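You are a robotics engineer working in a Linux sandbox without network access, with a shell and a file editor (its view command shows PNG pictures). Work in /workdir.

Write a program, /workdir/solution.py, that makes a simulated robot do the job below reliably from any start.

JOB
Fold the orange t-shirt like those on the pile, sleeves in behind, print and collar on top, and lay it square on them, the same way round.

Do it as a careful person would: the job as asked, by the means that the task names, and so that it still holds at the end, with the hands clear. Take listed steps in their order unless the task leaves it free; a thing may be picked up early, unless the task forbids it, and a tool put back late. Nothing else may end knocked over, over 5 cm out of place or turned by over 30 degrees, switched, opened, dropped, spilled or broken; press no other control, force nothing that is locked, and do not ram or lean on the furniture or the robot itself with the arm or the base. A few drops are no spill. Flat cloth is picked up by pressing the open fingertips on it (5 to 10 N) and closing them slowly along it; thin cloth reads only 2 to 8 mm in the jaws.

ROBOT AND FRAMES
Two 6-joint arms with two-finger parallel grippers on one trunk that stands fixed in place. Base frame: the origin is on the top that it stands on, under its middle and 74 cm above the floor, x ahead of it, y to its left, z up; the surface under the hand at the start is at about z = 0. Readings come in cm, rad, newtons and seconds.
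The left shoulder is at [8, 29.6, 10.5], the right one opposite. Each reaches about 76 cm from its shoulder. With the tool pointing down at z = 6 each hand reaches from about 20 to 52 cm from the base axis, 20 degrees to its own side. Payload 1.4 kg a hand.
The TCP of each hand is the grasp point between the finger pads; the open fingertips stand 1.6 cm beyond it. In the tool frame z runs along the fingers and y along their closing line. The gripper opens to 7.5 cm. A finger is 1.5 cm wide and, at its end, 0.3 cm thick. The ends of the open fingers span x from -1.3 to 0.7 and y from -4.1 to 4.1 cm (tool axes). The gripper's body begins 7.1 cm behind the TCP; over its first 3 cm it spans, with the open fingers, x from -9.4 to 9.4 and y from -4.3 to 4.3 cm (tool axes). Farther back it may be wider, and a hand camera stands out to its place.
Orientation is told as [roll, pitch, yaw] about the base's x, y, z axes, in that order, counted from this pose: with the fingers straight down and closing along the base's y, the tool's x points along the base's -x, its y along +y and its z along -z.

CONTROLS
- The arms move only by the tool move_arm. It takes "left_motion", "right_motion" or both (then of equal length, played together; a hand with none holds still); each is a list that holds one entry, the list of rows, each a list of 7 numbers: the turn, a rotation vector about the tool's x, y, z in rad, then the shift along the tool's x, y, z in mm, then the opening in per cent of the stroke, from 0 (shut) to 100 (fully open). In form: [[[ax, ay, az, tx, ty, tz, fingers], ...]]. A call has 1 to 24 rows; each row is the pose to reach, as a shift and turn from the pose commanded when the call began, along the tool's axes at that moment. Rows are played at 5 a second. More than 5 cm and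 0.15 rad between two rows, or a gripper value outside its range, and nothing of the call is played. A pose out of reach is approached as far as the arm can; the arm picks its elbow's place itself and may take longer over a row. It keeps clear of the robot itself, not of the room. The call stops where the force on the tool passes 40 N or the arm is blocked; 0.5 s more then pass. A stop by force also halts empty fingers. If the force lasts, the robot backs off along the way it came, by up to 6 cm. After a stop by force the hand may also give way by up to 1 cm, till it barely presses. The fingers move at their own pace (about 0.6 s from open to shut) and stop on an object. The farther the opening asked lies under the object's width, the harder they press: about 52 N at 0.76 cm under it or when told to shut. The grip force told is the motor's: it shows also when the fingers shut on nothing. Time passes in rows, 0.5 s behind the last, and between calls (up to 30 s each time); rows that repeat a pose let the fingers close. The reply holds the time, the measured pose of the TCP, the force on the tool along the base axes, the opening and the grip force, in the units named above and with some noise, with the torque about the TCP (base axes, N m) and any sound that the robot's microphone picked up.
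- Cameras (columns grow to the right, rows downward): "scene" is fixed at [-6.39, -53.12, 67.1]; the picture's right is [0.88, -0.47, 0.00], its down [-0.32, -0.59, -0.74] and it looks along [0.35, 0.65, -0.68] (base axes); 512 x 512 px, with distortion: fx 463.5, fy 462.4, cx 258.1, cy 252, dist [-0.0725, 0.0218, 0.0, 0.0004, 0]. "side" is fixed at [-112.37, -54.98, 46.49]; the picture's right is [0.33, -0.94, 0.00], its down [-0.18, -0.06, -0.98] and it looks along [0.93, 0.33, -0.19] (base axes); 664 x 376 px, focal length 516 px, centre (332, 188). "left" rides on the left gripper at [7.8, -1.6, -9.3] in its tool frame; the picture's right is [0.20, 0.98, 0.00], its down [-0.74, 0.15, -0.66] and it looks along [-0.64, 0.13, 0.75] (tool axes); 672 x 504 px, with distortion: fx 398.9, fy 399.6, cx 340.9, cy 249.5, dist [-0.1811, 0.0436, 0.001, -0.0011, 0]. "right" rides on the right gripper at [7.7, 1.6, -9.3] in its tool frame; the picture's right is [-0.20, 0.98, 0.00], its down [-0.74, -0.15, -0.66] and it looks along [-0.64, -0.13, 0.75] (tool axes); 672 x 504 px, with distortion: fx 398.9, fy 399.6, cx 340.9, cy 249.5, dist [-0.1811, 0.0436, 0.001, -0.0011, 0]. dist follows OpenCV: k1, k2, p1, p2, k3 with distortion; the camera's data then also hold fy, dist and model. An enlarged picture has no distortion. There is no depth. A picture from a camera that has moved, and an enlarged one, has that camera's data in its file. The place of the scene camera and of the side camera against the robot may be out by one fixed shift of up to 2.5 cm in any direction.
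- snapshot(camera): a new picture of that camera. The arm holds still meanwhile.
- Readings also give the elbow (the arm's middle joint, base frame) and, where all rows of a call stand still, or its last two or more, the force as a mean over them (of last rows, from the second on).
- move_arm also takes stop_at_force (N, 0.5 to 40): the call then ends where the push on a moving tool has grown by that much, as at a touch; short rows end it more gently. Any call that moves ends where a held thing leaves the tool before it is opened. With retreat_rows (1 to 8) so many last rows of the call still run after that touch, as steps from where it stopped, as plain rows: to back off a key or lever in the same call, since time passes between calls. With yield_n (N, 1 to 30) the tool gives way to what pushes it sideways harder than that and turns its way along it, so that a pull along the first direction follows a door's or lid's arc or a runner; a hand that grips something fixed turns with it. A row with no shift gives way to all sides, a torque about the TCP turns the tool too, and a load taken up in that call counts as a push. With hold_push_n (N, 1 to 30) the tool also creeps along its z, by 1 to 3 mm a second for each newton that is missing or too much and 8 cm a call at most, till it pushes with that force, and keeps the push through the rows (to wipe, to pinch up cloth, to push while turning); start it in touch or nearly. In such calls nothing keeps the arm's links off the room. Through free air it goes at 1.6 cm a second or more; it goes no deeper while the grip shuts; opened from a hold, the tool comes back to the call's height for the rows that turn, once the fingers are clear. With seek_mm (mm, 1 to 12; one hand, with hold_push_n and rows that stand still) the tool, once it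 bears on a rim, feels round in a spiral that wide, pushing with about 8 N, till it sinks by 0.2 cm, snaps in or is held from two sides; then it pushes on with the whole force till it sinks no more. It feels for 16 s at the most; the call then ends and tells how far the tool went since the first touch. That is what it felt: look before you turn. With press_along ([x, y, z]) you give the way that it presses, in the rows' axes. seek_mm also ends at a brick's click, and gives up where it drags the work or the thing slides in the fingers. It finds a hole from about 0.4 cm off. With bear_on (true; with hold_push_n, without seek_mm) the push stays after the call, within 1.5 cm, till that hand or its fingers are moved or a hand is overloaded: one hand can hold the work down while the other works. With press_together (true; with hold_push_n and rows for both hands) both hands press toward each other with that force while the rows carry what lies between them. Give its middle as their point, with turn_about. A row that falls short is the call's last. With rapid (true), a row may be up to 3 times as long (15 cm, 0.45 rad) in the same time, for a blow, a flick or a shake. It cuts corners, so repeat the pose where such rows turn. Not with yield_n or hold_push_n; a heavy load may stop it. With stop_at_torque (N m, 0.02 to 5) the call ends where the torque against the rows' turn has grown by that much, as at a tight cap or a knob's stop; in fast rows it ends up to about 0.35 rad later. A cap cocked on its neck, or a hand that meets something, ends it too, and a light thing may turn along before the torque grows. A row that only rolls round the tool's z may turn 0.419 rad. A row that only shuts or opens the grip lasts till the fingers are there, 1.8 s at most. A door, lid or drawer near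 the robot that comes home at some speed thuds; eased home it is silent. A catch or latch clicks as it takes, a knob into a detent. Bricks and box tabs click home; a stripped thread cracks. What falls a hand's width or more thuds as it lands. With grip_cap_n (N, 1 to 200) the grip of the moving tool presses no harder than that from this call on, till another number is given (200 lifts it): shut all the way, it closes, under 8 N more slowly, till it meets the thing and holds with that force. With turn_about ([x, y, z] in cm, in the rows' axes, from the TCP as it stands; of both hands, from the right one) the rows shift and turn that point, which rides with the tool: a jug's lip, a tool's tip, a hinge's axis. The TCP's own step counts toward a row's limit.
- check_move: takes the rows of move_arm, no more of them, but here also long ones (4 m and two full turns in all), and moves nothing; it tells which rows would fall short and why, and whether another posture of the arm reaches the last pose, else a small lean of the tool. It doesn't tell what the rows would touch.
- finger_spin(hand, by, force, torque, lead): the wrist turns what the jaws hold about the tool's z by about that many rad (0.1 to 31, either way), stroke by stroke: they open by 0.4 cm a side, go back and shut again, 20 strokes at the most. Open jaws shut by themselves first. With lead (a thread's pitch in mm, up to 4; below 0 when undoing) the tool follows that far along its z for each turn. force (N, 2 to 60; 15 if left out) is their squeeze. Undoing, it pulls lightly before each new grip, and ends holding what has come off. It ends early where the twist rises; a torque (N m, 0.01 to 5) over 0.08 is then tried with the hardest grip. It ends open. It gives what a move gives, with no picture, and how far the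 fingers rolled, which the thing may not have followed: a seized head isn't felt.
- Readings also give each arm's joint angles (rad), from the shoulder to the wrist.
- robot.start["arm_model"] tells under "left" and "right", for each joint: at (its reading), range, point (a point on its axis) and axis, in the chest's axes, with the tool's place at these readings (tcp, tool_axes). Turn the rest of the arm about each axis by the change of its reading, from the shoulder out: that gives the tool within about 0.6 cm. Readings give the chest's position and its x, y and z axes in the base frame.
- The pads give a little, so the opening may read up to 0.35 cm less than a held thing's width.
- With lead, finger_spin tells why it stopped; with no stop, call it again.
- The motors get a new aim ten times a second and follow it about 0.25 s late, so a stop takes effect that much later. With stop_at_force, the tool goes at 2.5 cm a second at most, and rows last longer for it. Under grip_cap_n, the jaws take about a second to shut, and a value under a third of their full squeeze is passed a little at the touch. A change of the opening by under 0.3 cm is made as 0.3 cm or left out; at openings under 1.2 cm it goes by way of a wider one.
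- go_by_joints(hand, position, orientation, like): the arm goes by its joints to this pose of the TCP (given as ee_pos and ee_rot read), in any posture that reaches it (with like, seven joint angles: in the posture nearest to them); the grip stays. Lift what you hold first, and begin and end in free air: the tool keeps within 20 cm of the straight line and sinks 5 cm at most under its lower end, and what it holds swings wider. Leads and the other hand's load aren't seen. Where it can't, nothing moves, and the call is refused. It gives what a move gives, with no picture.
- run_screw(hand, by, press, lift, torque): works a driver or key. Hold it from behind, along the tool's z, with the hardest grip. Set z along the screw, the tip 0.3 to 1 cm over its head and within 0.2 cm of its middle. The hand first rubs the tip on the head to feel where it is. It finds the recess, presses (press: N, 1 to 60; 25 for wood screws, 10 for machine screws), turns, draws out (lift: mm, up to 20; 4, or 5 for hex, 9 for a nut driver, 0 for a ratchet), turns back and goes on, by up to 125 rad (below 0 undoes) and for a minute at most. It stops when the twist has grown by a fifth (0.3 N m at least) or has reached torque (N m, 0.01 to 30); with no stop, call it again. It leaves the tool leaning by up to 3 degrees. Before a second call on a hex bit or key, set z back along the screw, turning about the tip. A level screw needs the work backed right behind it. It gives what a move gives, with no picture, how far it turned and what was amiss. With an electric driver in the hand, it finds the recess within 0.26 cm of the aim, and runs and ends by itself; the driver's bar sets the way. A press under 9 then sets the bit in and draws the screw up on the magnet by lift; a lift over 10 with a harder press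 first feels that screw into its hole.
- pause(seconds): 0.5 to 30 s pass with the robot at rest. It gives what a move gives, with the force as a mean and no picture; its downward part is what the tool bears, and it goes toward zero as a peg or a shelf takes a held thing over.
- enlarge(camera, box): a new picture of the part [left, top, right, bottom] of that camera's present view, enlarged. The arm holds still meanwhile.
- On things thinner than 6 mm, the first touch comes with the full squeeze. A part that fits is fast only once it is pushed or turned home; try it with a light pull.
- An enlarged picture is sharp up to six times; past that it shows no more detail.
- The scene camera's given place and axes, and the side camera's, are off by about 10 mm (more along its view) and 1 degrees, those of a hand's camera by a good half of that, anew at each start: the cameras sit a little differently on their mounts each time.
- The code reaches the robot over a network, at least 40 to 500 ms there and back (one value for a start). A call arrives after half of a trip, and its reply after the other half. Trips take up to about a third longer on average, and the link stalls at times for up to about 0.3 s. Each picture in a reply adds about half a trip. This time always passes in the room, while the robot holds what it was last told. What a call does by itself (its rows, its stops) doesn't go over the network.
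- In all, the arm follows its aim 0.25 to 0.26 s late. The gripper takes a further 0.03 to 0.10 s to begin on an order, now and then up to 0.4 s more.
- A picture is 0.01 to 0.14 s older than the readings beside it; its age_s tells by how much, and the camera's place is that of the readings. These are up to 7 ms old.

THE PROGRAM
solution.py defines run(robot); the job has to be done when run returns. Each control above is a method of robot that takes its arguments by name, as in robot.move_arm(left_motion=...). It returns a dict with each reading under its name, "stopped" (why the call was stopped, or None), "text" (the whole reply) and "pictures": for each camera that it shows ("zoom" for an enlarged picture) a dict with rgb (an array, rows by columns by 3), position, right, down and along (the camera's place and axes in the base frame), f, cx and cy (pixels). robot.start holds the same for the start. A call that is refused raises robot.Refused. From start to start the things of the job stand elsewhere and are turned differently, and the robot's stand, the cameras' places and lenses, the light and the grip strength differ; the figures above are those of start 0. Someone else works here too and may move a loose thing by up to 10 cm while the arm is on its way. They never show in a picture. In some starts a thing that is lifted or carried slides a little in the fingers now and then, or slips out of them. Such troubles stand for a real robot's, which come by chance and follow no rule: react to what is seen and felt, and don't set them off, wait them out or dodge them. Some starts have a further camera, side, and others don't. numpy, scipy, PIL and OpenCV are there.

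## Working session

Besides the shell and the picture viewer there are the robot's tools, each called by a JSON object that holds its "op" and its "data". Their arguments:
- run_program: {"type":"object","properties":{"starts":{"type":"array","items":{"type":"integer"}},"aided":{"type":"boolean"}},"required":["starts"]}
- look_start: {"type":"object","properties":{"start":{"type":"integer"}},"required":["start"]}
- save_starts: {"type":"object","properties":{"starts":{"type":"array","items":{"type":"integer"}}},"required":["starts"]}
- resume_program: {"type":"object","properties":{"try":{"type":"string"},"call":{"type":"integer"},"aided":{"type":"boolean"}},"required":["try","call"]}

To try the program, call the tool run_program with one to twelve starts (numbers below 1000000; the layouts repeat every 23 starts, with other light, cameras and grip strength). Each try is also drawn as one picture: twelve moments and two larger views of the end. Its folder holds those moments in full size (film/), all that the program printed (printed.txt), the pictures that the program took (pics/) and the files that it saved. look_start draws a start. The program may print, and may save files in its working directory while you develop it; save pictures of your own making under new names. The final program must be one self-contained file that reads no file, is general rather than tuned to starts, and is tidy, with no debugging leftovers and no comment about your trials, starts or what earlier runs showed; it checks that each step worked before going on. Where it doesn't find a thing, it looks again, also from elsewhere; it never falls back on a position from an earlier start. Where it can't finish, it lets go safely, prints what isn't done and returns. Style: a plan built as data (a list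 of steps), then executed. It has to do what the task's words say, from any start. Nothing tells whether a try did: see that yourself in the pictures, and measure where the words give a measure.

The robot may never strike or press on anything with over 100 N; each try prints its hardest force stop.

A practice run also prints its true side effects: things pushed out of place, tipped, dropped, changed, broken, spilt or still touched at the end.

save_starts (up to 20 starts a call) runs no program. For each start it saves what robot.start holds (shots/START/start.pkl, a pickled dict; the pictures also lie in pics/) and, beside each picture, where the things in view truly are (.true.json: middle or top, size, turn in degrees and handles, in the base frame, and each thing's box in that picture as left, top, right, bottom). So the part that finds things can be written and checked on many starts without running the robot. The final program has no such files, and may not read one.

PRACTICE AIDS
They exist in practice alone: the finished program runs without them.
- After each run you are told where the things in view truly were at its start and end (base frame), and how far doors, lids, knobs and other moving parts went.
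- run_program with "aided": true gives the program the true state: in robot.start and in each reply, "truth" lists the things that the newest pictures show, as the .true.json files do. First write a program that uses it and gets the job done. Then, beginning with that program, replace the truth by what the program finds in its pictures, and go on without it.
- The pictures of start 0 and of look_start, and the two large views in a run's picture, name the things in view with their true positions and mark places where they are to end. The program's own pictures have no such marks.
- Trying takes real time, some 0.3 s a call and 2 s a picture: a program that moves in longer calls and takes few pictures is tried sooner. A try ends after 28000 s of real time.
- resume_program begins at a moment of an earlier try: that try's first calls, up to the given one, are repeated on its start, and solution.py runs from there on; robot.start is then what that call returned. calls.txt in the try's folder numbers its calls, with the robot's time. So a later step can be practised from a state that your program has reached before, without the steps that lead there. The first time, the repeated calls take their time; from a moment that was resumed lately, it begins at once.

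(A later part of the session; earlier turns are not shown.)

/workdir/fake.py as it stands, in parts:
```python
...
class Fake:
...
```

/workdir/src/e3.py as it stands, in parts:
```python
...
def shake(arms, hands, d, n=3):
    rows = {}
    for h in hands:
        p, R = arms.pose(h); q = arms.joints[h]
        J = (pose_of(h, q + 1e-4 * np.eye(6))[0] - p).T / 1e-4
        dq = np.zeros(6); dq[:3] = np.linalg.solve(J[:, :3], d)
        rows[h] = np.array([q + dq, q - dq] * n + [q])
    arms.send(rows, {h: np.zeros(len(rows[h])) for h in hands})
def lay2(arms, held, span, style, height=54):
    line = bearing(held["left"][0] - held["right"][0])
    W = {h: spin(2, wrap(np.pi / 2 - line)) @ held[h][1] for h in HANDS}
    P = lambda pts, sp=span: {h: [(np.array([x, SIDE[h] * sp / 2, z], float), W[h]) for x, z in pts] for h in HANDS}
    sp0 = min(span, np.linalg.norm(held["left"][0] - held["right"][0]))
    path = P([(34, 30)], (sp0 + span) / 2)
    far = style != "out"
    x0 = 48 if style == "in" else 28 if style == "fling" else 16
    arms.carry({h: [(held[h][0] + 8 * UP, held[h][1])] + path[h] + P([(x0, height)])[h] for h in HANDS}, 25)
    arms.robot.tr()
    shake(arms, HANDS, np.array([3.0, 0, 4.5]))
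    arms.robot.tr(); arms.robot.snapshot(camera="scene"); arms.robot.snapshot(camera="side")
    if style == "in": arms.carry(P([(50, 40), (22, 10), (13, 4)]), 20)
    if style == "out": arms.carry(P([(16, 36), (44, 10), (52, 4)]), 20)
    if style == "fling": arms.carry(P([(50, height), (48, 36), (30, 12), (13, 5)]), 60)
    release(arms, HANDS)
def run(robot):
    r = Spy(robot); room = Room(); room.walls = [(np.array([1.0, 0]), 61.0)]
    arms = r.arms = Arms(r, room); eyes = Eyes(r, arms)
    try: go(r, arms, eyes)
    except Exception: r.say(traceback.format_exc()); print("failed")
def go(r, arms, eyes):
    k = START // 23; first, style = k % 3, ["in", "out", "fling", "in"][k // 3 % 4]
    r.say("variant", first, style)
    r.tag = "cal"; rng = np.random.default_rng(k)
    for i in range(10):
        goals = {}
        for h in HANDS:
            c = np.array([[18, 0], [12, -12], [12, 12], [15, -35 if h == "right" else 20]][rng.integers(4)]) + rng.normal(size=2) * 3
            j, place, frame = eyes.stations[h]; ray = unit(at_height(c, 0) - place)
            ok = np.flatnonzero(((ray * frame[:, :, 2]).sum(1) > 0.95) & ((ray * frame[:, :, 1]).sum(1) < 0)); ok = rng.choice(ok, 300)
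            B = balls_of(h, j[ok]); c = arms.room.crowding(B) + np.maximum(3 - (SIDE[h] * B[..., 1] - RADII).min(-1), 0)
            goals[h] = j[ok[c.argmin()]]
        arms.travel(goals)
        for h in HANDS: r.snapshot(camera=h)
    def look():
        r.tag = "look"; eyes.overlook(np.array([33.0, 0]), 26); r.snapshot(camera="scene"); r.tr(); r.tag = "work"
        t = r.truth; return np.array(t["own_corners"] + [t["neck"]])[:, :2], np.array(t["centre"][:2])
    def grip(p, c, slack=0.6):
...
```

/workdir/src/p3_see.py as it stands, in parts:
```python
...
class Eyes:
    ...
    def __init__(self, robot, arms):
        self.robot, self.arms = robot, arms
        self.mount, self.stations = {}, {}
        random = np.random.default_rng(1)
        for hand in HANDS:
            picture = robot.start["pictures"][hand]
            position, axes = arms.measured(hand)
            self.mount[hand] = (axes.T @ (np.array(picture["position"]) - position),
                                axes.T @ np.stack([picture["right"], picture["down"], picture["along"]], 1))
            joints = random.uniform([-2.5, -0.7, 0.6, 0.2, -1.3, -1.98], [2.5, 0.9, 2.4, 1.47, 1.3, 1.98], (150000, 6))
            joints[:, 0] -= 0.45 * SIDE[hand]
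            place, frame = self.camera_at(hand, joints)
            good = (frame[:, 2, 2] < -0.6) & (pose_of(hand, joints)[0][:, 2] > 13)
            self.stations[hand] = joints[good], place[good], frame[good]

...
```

```bash
cd /workdir; python3 - <<'E'
s=open('src/e3.py').read()
s=s.replace("dq = np.zeros(6); dq[:3] = np.linalg.solve(J[:, :3], d)","dq = np.array([0, 0.06, -0.17, -0.05, 0, 0]); q = q.copy(); q[2] = max(q[2], 0.7)")
s=s.replace("[q + dq, q - dq] * n + [q]","[q + dq, q - dq] * n + [arms.joints[h]]")
s=s.replace('x0 = 48 if style == "in" else 28 if style == "fling" else 16','x0 = 42 if style == "in" else 24')
s=s.replace("P([(16, 36), (44, 10), (52, 4)])","P([(17, 35), (44, 10), (52, 4)])").replace("P([(50, 40), (22, 10), (13, 4)])","P([(52, 46), (50, 36), (22, 10), (13, 4)])")
s=s.replace("ok = np.flatnonzero(((ray * frame[:, :, 2]).sum(1) > 0.95) & ((ray * frame[:, :, 1]).sum(1) < 0)); ok","ok = np.argsort(-(ray * (frame[:, :, 2] - 0.2 * frame[:, :, 1])).sum(1))[:800]; ok")
s=s.replace("[15, -35 if h","[22, -42 if h")
open('src/e3.py','w').write(s)
E
cat src/p[123]*.py src/dev.py src/e3.py > solution.py; cd /tmp/dry; for k in $(seq 0 11); do rm -f log.pkl; START=$((2+23*k)) python3 -c "
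import fake,solution
solution.run(fake.Fake(2))" | cut -c1-80 | head -3; grep -v "snap\|cal" dev.txt | cut -c1-110 | tail -2; done; grep -v "snap\|cal" dev.txt | cut -c1-60 | head -40
```

```text
#89 look move real=3 t=92.0 L13(21.3,8.9,43.6) e(0.1,-0.1,0.3) F(0.4,-0.6,-0.2) w7.5 R13(26.4,-10.5,41.7) e(0.
   T (15,1,0) (21,-2,3) (10,7,0) (18,-10,0) (27,10,0) 0.2 8.0
#87 look move real=3 t=98.2 L13(21.5,8.9,43.8) e(0.3,-0.2,0.6) F(0.4,-0.6,-0.2) w7.5 R13(26.4,-10.5,41.7) e(0.
   T (15,1,0) (21,-2,3) (10,7,0) (18,-10,0) (27,10,0) 0.2 8.0
#88 look move real=3 t=110.9 L13(21.3,8.9,43.6) e(0.1,-0.1,0.3) F(0.4,-0.6,-0.2) w7.5 R13(26.4,-10.5,41.7) e(0
   T (15,1,0) (21,-2,3) (10,7,0) (18,-10,0) (27,10,0) 0.2 8.0
#91 look move real=3 t=110.0 L15(20.6,9.0,43.9) e(-0.6,-0.1,0.6) F(0.4,-0.6,-0.2) w7.5 R15(25.6,-10.7,41.7) e(
   T (15,1,0) (21,-2,3) (10,7,0) (18,-10,0) (27,10,0) 0.2 8.0
#89 look move real=3 t=106.2 L15(20.6,9.0,43.9) e(-0.6,-0.1,0.6) F(0.4,-0.6,-0.2) w7.5 R15(25.6,-10.7,41.7) e(
   T (15,1,0) (21,-2,3) (10,7,0) (18,-10,0) (27,10,0) 0.2 8.0
#90 look move real=3 t=117.9 L15(20.6,9.0,43.9) e(-0.6,-0.1,0.6) F(0.4,-0.6,-0.2) w7.5 R15(25.6,-10.7,41.7) e(
   T (15,1,0) (21,-2,3) (10,7,0) (18,-10,0) (27,10,0) 0.2 8.0
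#89 look move real=3 t=95.0 L11(21.6,8.8,44.0) e(0.4,-0.2,0.7) F(0.4,-0.6,-0.2) w7.5 R11(26.7,-10.8,41.7) e(0.
   T (15,1,0) (21,-2,3) (10,7,0) (18,-10,0) (27,10,0) 0.2 8.0
#87 look move real=3 t=103.2 L11(21.6,8.8,44.0) e(0.4,-0.2,0.7) F(0.4,-0.6,-0.2) w7.5 R11(26.7,-10.8,41.7) e(0
   T (15,1,0) (21,-2,3) (10,7,0) (18,-10,0) (27,10,0) 0.2 8.0
#87 look move real=3 t=94.2 L11(21.6,8.8,44.0) e(0.4,-0.2,0.7) F(0.4,-0.6,-0.2) w7.5 R11(26.7,-10.8,41.7) e(0.
   T (15,1,0) (21,-2,3) (10,7,0) (18,-10,0) (27,10,0) 0.2 8.0
#89 look move real=3 t=98.4 L13(21.3,8.9,43.6) e(0.1,-0.1,0.3) F(0.4,-0.6,-0.2) w7.5 R13(26.4,-10.5,41.7) e(0.
   T (15,1,0) (21,-2,3) (10,7,0) (18,-10,0) (27,10,0) 0.2 8.0
#87 look move real=3 t=103.0 L13(21.5,8.9,43.8) e(0.3,-0.2,0.6) F(0.4,-0.6,-0.2) w7.5 R13(26.4,-10.5,41.7) e(0
   T (15,1,0) (21,-2,3) (10,7,0) (18,-10,0) (27,10,0) 0.2 8.0
#89 look move real=3 t=112.2 L13(21.3,8.9,43.6) e(0.1,-0.1,0.3) F(0.4,-0.6,-0.2) w7.5 R13(26.4,-10.5,41.7) e(0
   T (15,1,0) (21,-2,3) (10,7,0) (18,-10,0) (27,10,0) 0.2 8.0
variant 2 in
#33 look move real=1 t=42.5 L22(21.1,9.2,43.5) e(-0.1,0.1,0.
   T (15,1,0) (21,-2,3) (10,7,0) (18,-10,0) (27,10,0) 0.2 8.
#37 work move real=1 t=45.8 L14(11.5,6.4,10.0) e(0.2,-0.1,-0
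#38 work move real=1 t=46.7 L2(11.5,6.6,5.0) e(0.2,0.0,-0.6)
#40 work move real=1 t=48.4 L6(11.1,7.5,0.2) e(0.1,0.1,-0.6)
   mean [None]
#41 work move real=1 t=50.1 L6(11.1,7.5,0.2) e(0.1,0.1,-0.6)
#43 work move real=2 t=52.0 R7(30.8,-30.6,19.2) e(0.3,-0.6,-
#44 work move real=2 t=55.3 L14(32.9,-15.5,57.0) e(0.9,-0.5,
   T (15,1,0) (21,-2,3) (10,7,0) (18,-10,0) (27,10,0) 0.2 8.
#45 work move real=2 t=57.2 L7(32.6,-14.9,58.3) e(0.6,0.1,0.
   T (15,1,0) (21,-2,3) (10,7,0) (18,-10,0) (27,10,0) 0.2 8.
#48 work move real=2 t=61.1 L17(32.0,25.5,4.4) e(0.0,0.5,-0.
#49 work move real=2 t=61.8 L1(32.0,25.5,4.4) e(0.0,0.5,-0.6
#50 work move real=2 t=62.9 L3(32.1,25.2,13.6) e(0.1,0.2,0.6
#51 look move real=2 t=66.2 L14(20.9,8.9,44.3) e(-0.3,-0.2,1
   T (15,1,0) (21,-2,3) (10,7,0) (18,-10,0) (27,10,0) 0.2 8.
pair cost 0.26175145569297836
#55 work move real=2 t=69.7 L15(11.5,6.4,10.0) e(0.2,-0.1,-0
#56 work move real=2 t=70.6 L2(11.4,6.7,5.0) e(0.2,0.1,-0.6)
#59 work move real=2 t=72.3 L6(11.0,7.5,0.2) e(0.0,0.2,-0.6)
   mean [None, None]
#60 work move real=2 t=74.0 L6(11.0,7.5,0.2) e(0.0,0.2,-0.6)
#63 work move real=2 t=77.3 L14(42.2,23.9,53.9) e(0.2,-0.1,-
   T (15,1,0) (21,-2,3) (10,7,0) (18,-10,0) (27,10,0) 0.2 8.
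#64 work move real=2 t=79.2 L7(42.3,23.9,54.5) e(0.3,-0.1,0.
   T (15,1,0) (21,-2,3) (10,7,0) (18,-10,0) (27,10,0) 0.2 8.
#67 work move real=2 t=83.7 L20(12.4,24.2,3.7) e(-0.6,0.2,-0
#68 work move real=2 t=84.4 L1(12.4,24.2,3.7) e(-0.6,0.2,-0.
#69 work move real=2 t=86.1 L6(12.7,23.8,12.4) e(-0.3,-0.2,0
#70 look move real=2 t=89.2 L13(21.6,9.0,43.5) e(0.4,-0.1,0.
   T (15,1,0) (21,-2,3) (10,7,0) (18,-10,0) (27,10,0) 0.2 8.
pair cost 0.26175145569297836
#74 work move real=2 t=92.7 L15(11.5,6.4,10.0) e(0.2,-0.1,-0
#75 work move real=2 t=93.6 L2(11.1,6.5,4.9) e(-0.1,-0.0,-0.
#78 work move real=2 t=95.3 L6(10.8,7.4,0.2) e(-0.2,0.1,-0.6
   mean [None, None]
#79 work move real=2 t=97.0 L6(10.8,7.4,0.2) e(-0.2,0.1,-0.6
#82 work move real=3 t=100.3 L14(42.2,23.9,53.9) e(0.2,-0.1,
```

```bash
cd /workdir; sed -i 's/(150000, 6)/(70000, 6)/' src/p3_see.py; cat src/p[123]*.py src/dev.py src/e3.py > solution.py; cd /tmp/dry; rm -f log.pkl; python3 -c "
import fake,solution,resource
solution.run(fake.Fake(2));print(resource.getrusage(0).ru_maxrss/1000)"; free -m; df -h /workdir | tail -1
```

```text
131.276
               total        used        free      shared  buff/cache   available
Mem:            3984         304        3581          13         317        3679
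Swap:              0           0           0
/dev/vda        252G  1.8G   80G   3% /
```

{"op": "run_program", "data": {"starts": [2,25,48,71,94,117,140,163,186,209,232,255], "aided": true}}

```text
start 2: the program ran to its end; ended at 60 s after 37 calls; force stops 0; side effects: none; picture: runs/007_start2/film.png
truly, at the start (base frame, cm): orange t-shirt middle [19.9, -1.0, 2.6], its own corners (two of the hem, then the upper outer ends) [[15.3, 0.6, 0.2], [20.7, -2.3, 2.7], [10.2, 7.0, 0.2], [17.8, -9.5, 0.1]], the middle of its top edge [27.0, 9.5, 0.3], 20% lying open; folded orange t-shirt middle [23.3, -51.9, 3.1], turned -107.0 degrees; folded orange t-shirt middle [23.2, -51.6, 1.0], turned -109.0 degrees
truly, at the end (base frame, cm): orange t-shirt middle [19.9, -1.0, 2.6], its own corners (two of the hem, then the upper outer ends) [[15.3, 0.6, 0.2], [20.7, -2.3, 2.7], [10.2, 7.0, 0.2], [17.8, -9.5, 0.1]], the middle of its top edge [27.0, 9.5, 0.3], 20% lying open
failed

start 25: the program ran to its end; ended at 134 s after 66 calls; force stops 0; side effects: camp tee is still touched; picture: runs/007_start25/film.png
truly, at the start (base frame, cm): orange t-shirt middle [19.9, -1.0, 2.6], its own corners (two of the hem, then the upper outer ends) [[15.3, 0.6, 0.2], [20.7, -2.3, 2.7], [10.2, 7.0, 0.2], [17.8, -9.5, 0.1]], the middle of its top edge [27.0, 9.5, 0.3], 20% lying open; folded orange t-shirt middle [23.3, -51.9, 3.1], turned -107.0 degrees; folded orange t-shirt middle [23.2, -51.6, 1.0], turned -109.0 degrees
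truly, at the end (base frame, cm): orange t-shirt middle [24.1, -3.5, 1.2], its own corners (two of the hem, then the upper outer ends) [[39.1, -9.9, 0.2], [26.2, -13.9, 0.2], [11.7, -10.0, 0.1], [39.7, 12.2, 1.1]], the middle of its top edge [14.6, 11.3, 1.2], 48% lying open; folded orange t-shirt middle [23.2, -51.6, 1.0], turned -109.0 degrees; folded orange t-shirt middle [23.3, -51.9, 3.1], turned -107.0 degrees
failed

start 48: the program ran to its end; ended at 96 s after 58 calls; force stops 0; side effects: camp tee is still touched; picture: runs/007_start48/film.png
truly, at the start (base frame, cm): orange t-shirt middle [19.9, -1.0, 2.6], its own corners (two of the hem, then the upper outer ends) [[15.3, 0.6, 0.2], [20.7, -2.3, 2.7], [10.2, 7.0, 0.2], [17.8, -9.5, 0.1]], the middle of its top edge [27.0, 9.5, 0.3], 20% lying open; folded orange t-shirt middle [23.3, -51.9, 3.1], turned -107.0 degrees; folded orange t-shirt middle [23.2, -51.6, 1.0], turned -109.0 degrees
truly, at the end (base frame, cm): orange t-shirt middle [34.8, 5.2, 1.6], its own corners (two of the hem, then the upper outer ends) [[31.0, 0.5, 0.8], [33.7, 13.3, 0.5], [28.9, 2.5, 0.1], [32.7, -14.1, 0.1]], the middle of its top edge [41.7, -3.3, 0.7], 31% lying open; folded orange t-shirt middle [23.2, -51.6, 1.0], turned -109.0 degrees; folded orange t-shirt middle [23.3, -51.9, 3.1], turned -107.0 degrees
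failed

start 71: the program ran to its end; ended at 53 s after 36 calls; force stops 0; side effects: none; picture: runs/007_start71/film.png
truly, at the start (base frame, cm): orange t-shirt middle [19.9, -1.0, 2.6], its own corners (two of the hem, then the upper outer ends) [[15.3, 0.6, 0.2], [20.7, -2.3, 2.7], [10.2, 7.0, 0.2], [17.8, -9.5, 0.1]], the middle of its top edge [27.0, 9.5, 0.3], 20% lying open; folded orange t-shirt middle [23.3, -51.9, 3.1], turned -107.0 degrees; folded orange t-shirt middle [23.2, -51.6, 1.0], turned -109.0 degrees
truly, at the end (base frame, cm): orange t-shirt middle [19.9, -1.0, 2.6], its own corners (two of the hem, then the upper outer ends) [[15.3, 0.6, 0.2], [20.7, -2.3, 2.7], [10.2, 7.0, 0.2], [17.8, -9.5, 0.1]], the middle of its top edge [27.0, 9.5, 0.3], 20% lying open
failed

start 94: the program ran to its end; ended at 11 s after 7 calls; force stops 0; side effects: none; picture: runs/007_start94/film.png
truly, at the start (base frame, cm): orange t-shirt middle [19.9, -1.0, 2.6], its own corners (two of the hem, then the upper outer ends) [[15.3, 0.6, 0.2], [20.7, -2.3, 2.7], [10.2, 7.0, 0.2], [17.8, -9.5, 0.1]], the middle of its top edge [27.0, 9.5, 0.3], 20% lying open; folded orange t-shirt middle [23.3, -51.9, 3.1], turned -107.0 degrees; folded orange t-shirt middle [23.2, -51.6, 1.0], turned -109.0 degrees
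truly, at the end (base frame, cm): orange t-shirt middle [19.9, -1.0, 2.6], its own corners (two of the hem, then the upper outer ends) [[15.3, 0.6, 0.2], [20.7, -2.3, 2.7], [10.2, 7.0, 0.2], [17.8, -9.5, 0.1]], the middle of its top edge [27.0, 9.5, 0.3], 20% lying open
failed

start 117: the program ran to its end; ended at 24 s after 19 calls; force stops 0; side effects: none; picture: runs/007_start117/film.png
truly, at the start (base frame, cm): orange t-shirt middle [19.9, -1.0, 2.6], its own corners (two of the hem, then the upper outer ends) [[15.3, 0.6, 0.2], [20.7, -2.3, 2.7], [10.2, 7.0, 0.2], [17.8, -9.5, 0.1]], the middle of its top edge [27.0, 9.5, 0.3], 20% lying open; folded orange t-shirt middle [23.3, -51.9, 3.1], turned -107.0 degrees; folded orange t-shirt middle [23.2, -51.6, 1.0], turned -109.0 degrees
truly, at the end (base frame, cm): orange t-shirt middle [19.9, -1.0, 2.6], its own corners (two of the hem, then the upper outer ends) [[15.3, 0.6, 0.2], [20.7, -2.3, 2.7], [10.2, 7.0, 0.2], [17.8, -9.5, 0.1]], the middle of its top edge [27.0, 9.5, 0.3], 20% lying open
failed

start 140: the program ran to its end; ended at 89 s after 59 calls; force stops 0; side effects: camp tee is still touched; picture: runs/007_start140/film.png
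truly, at the start (base frame, cm): orange t-shirt middle [19.9, -1.0, 2.6], its own corners (two of the hem, then the upper outer ends) [[15.3, 0.6, 0.2], [20.7, -2.3, 2.7], [10.2, 7.0, 0.2], [17.8, -9.5, 0.1]], the middle of its top edge [27.0, 9.5, 0.3], 20% lying open; folded orange t-shirt middle [23.3, -51.9, 3.1], turned -107.0 degrees; folded orange t-shirt middle [23.2, -51.6, 1.0], turned -109.0 degrees
truly, at the end (base frame, cm): orange t-shirt middle [25.7, -5.0, 1.2], its own corners (two of the hem, then the upper outer ends) [[38.5, 7.7, 0.2], [35.3, -5.1, 2.6], [12.8, 7.5, 1.3], [32.1, -17.6, 0.4]], the middle of its top edge [13.1, -9.4, 2.2], 42% lying open; folded orange t-shirt middle [23.2, -51.6, 1.0], turned -109.0 degrees; folded orange t-shirt middle [23.3, -51.9, 3.1], turned -107.0 degrees
failed

start 163: the program ran to its end; ended at 62 s after 40 calls; force stops 0; side effects: camp tee is still touched; picture: runs/007_start163/film.png
truly, at the start (base frame, cm): orange t-shirt middle [19.9, -1.0, 2.6], its own corners (two of the hem, then the upper outer ends) [[15.3, 0.6, 0.2], [20.7, -2.3, 2.7], [10.2, 7.0, 0.2], [17.8, -9.5, 0.1]], the middle of its top edge [27.0, 9.5, 0.3], 20% lying open; folded orange t-shirt middle [23.3, -51.9, 3.1], turned -107.0 degrees; folded orange t-shirt middle [23.2, -51.6, 1.0], turned -109.0 degrees
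truly, at the end (base frame, cm): orange t-shirt middle [20.6, -0.2, 2.4], its own corners (two of the hem, then the upper outer ends) [[15.4, 0.9, 0.2], [21.2, -1.3, 2.2], [10.1, 6.6, 0.2], [18.6, -9.0, 0.1]], the middle of its top edge [27.7, 8.8, 0.9], 20% lying open
failed

start 186: the program ran to its end; ended at 104 s after 65 calls; force stops 0; side effects: camp tee is still touched; picture: runs/007_start186/film.png
truly, at the start (base frame, cm): orange t-shirt middle [19.9, -1.0, 2.6], its own corners (two of the hem, then the upper outer ends) [[15.3, 0.6, 0.2], [20.7, -2.3, 2.7], [10.2, 7.0, 0.2], [17.8, -9.5, 0.1]], the middle of its top edge [27.0, 9.5, 0.3], 20% lying open; folded orange t-shirt middle [23.3, -51.9, 3.1], turned -107.0 degrees; folded orange t-shirt middle [23.2, -51.6, 1.0], turned -109.0 degrees
truly, at the end (base frame, cm): orange t-shirt middle [24.8, 9.4, 2.3], its own corners (two of the hem, then the upper outer ends) [[17.2, 10.0, 2.1], [38.8, 13.3, 0.7], [16.5, 11.9, 1.8], [16.4, -15.8, 5.7]], the middle of its top edge [31.5, -0.5, 0.2], 34% lying open; folded orange t-shirt middle [23.2, -51.6, 1.0], turned -109.0 degrees; folded orange t-shirt middle [23.3, -51.9, 3.1], turned -107.0 degrees
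failed

start 209: the program ran to its end; ended at 68 s after 42 calls; force stops 0; side effects: camp tee is still touched; picture: runs/007_start209/film.png
truly, at the start (base frame, cm): orange t-shirt middle [19.9, -1.0, 2.6], its own corners (two of the hem, then the upper outer ends) [[15.3, 0.6, 0.2], [20.7, -2.3, 2.7], [10.2, 7.0, 0.2], [17.8, -9.5, 0.1]], the middle of its top edge [27.0, 9.5, 0.3], 20% lying open; folded orange t-shirt middle [23.3, -51.9, 3.1], turned -107.0 degrees; folded orange t-shirt middle [23.2, -51.6, 1.0], turned -109.0 degrees
truly, at the end (base frame, cm): orange t-shirt middle [19.7, -0.8, 2.1], its own corners (two of the hem, then the upper outer ends) [[15.1, 0.4, 0.1], [20.6, -1.9, 2.3], [11.9, 8.0, 0.1], [18.1, -9.4, 0.1]], the middle of its top edge [26.2, 7.5, 0.2], 19% lying open
failed

start 232: the program ran to its end; ended at 103 s after 66 calls; force stops 0; side effects: camp tee is still touched; picture: runs/007_start232/film.png
truly, at the start (base frame, cm): orange t-shirt middle [19.9, -1.0, 2.6], its own corners (two of the hem, then the upper outer ends) [[15.3, 0.6, 0.2], [20.7, -2.3, 2.7], [10.2, 7.0, 0.2], [17.8, -9.5, 0.1]], the middle of its top edge [27.0, 9.5, 0.3], 20% lying open; folded orange t-shirt middle [23.3, -51.9, 3.1], turned -107.0 degrees; folded orange t-shirt middle [23.2, -51.6, 1.0], turned -109.0 degrees
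truly, at the end (base frame, cm): orange t-shirt middle [22.0, -5.4, 1.3], its own corners (two of the hem, then the upper outer ends) [[43.5, -12.0, 0.2], [29.1, -17.0, 0.2], [11.6, -9.7, 0.1], [16.0, -12.0, 0.8]], the middle of its top edge [14.0, 12.5, 2.1], 37% lying open; folded orange t-shirt middle [23.2, -51.6, 1.0], turned -109.0 degrees; folded orange t-shirt middle [23.3, -51.9, 3.1], turned -107.0 degrees
failed

start 255: the program ran to its end; ended at 141 s after 75 calls; force stops 0; side effects: none; picture: runs/007_start255/film.png
truly, at the start (base frame, cm): orange t-shirt middle [19.9, -1.0, 2.6], its own corners (two of the hem, then the upper outer ends) [[15.3, 0.6, 0.2], [20.7, -2.3, 2.7], [10.2, 7.0, 0.2], [17.8, -9.5, 0.1]], the middle of its top edge [27.0, 9.5, 0.3], 20% lying open; folded orange t-shirt middle [23.3, -51.9, 3.1], turned -107.0 degrees; folded orange t-shirt middle [23.2, -51.6, 1.0], turned -109.0 degrees
truly, at the end (base frame, cm): orange t-shirt middle [22.5, -0.6, 1.5], its own corners (two of the hem, then the upper outer ends) [[16.1, -2.7, 0.9], [26.8, 12.0, 1.2], [14.5, 2.6, 0.6], [12.6, -23.8, 0.9]], the middle of its top edge [29.0, -9.9, 0.2], 39% lying open; folded orange t-shirt middle [23.2, -51.6, 1.0], turned -109.0 degrees; folded orange t-shirt middle [23.3, -51.9, 3.1], turned -107.0 degrees
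failed
```

```bash
cd /workdir; for d in runs/007_*; do echo "== $d"; tail -n 4 $d/dev.txt | cut -c1-260; done
```

```text
== runs/007_start117
  File "solution.py", line 282, in send
    raise Failure(self.reading["stopped"] or "a pose was out of reach")
<run_path>.Failure: a pose was out of reach

== runs/007_start140
  File "solution.py", line 282, in send
    raise Failure(self.reading["stopped"] or "a pose was out of reach")
<run_path>.Failure: stopped in row 5 (right hand): the held thing left the tool; the commanded pose is now the measured one

== runs/007_start163
  File "solution.py", line 282, in send
    raise Failure(self.reading["stopped"] or "a pose was out of reach")
<run_path>.Failure: stopped in row 5 (left hand): the held thing left the tool; the commanded pose is now the measured one

== runs/007_start186
  File "solution.py", line 282, in send
    raise Failure(self.reading["stopped"] or "a pose was out of reach")
<run_path>.Failure: a pose was out of reach

== runs/007_start2
  File "solution.py", line 282, in send
    raise Failure(self.reading["stopped"] or "a pose was out of reach")
<run_path>.Failure: a pose was out of reach

== runs/007_start209
  File "solution.py", line 282, in send
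    raise Failure(self.reading["stopped"] or "a pose was out of reach")
<run_path>.Failure: stopped in row 4 (right hand): the held thing left the tool; the commanded pose is now the measured one

== runs/007_start232
  File "solution.py", line 282, in send
    raise Failure(self.reading["stopped"] or "a pose was out of reach")
<run_path>.Failure: a pose was out of reach

== runs/007_start25
  File "solution.py", line 282, in send
    raise Failure(self.reading["stopped"] or "a pose was out of reach")
<run_path>.Failure: a pose was out of reach

== runs/007_start255
  File "solution.py", line 282, in send
    raise Failure(self.reading["stopped"] or "a pose was out of reach")
<run_path>.Failure: a pose was out of reach

== runs/007_start48
  File "solution.py", line 282, in send
    raise Failure(self.reading["stopped"] or "a pose was out of reach")
<run_path>.Failure: stopped in row 5 (left hand): the held thing left the tool; the commanded pose is now the measured one

== runs/007_start71
  File "solution.py", line 282, in send
    raise Failure(self.reading["stopped"] or "a pose was out of reach")
<run_path>.Failure: a pose was out of reach

== runs/007_start94
  File "solution.py", line 282, in send
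    raise Failure(self.reading["stopped"] or "a pose was out of reach")
<run_path>.Failure: a pose was out of reach
```

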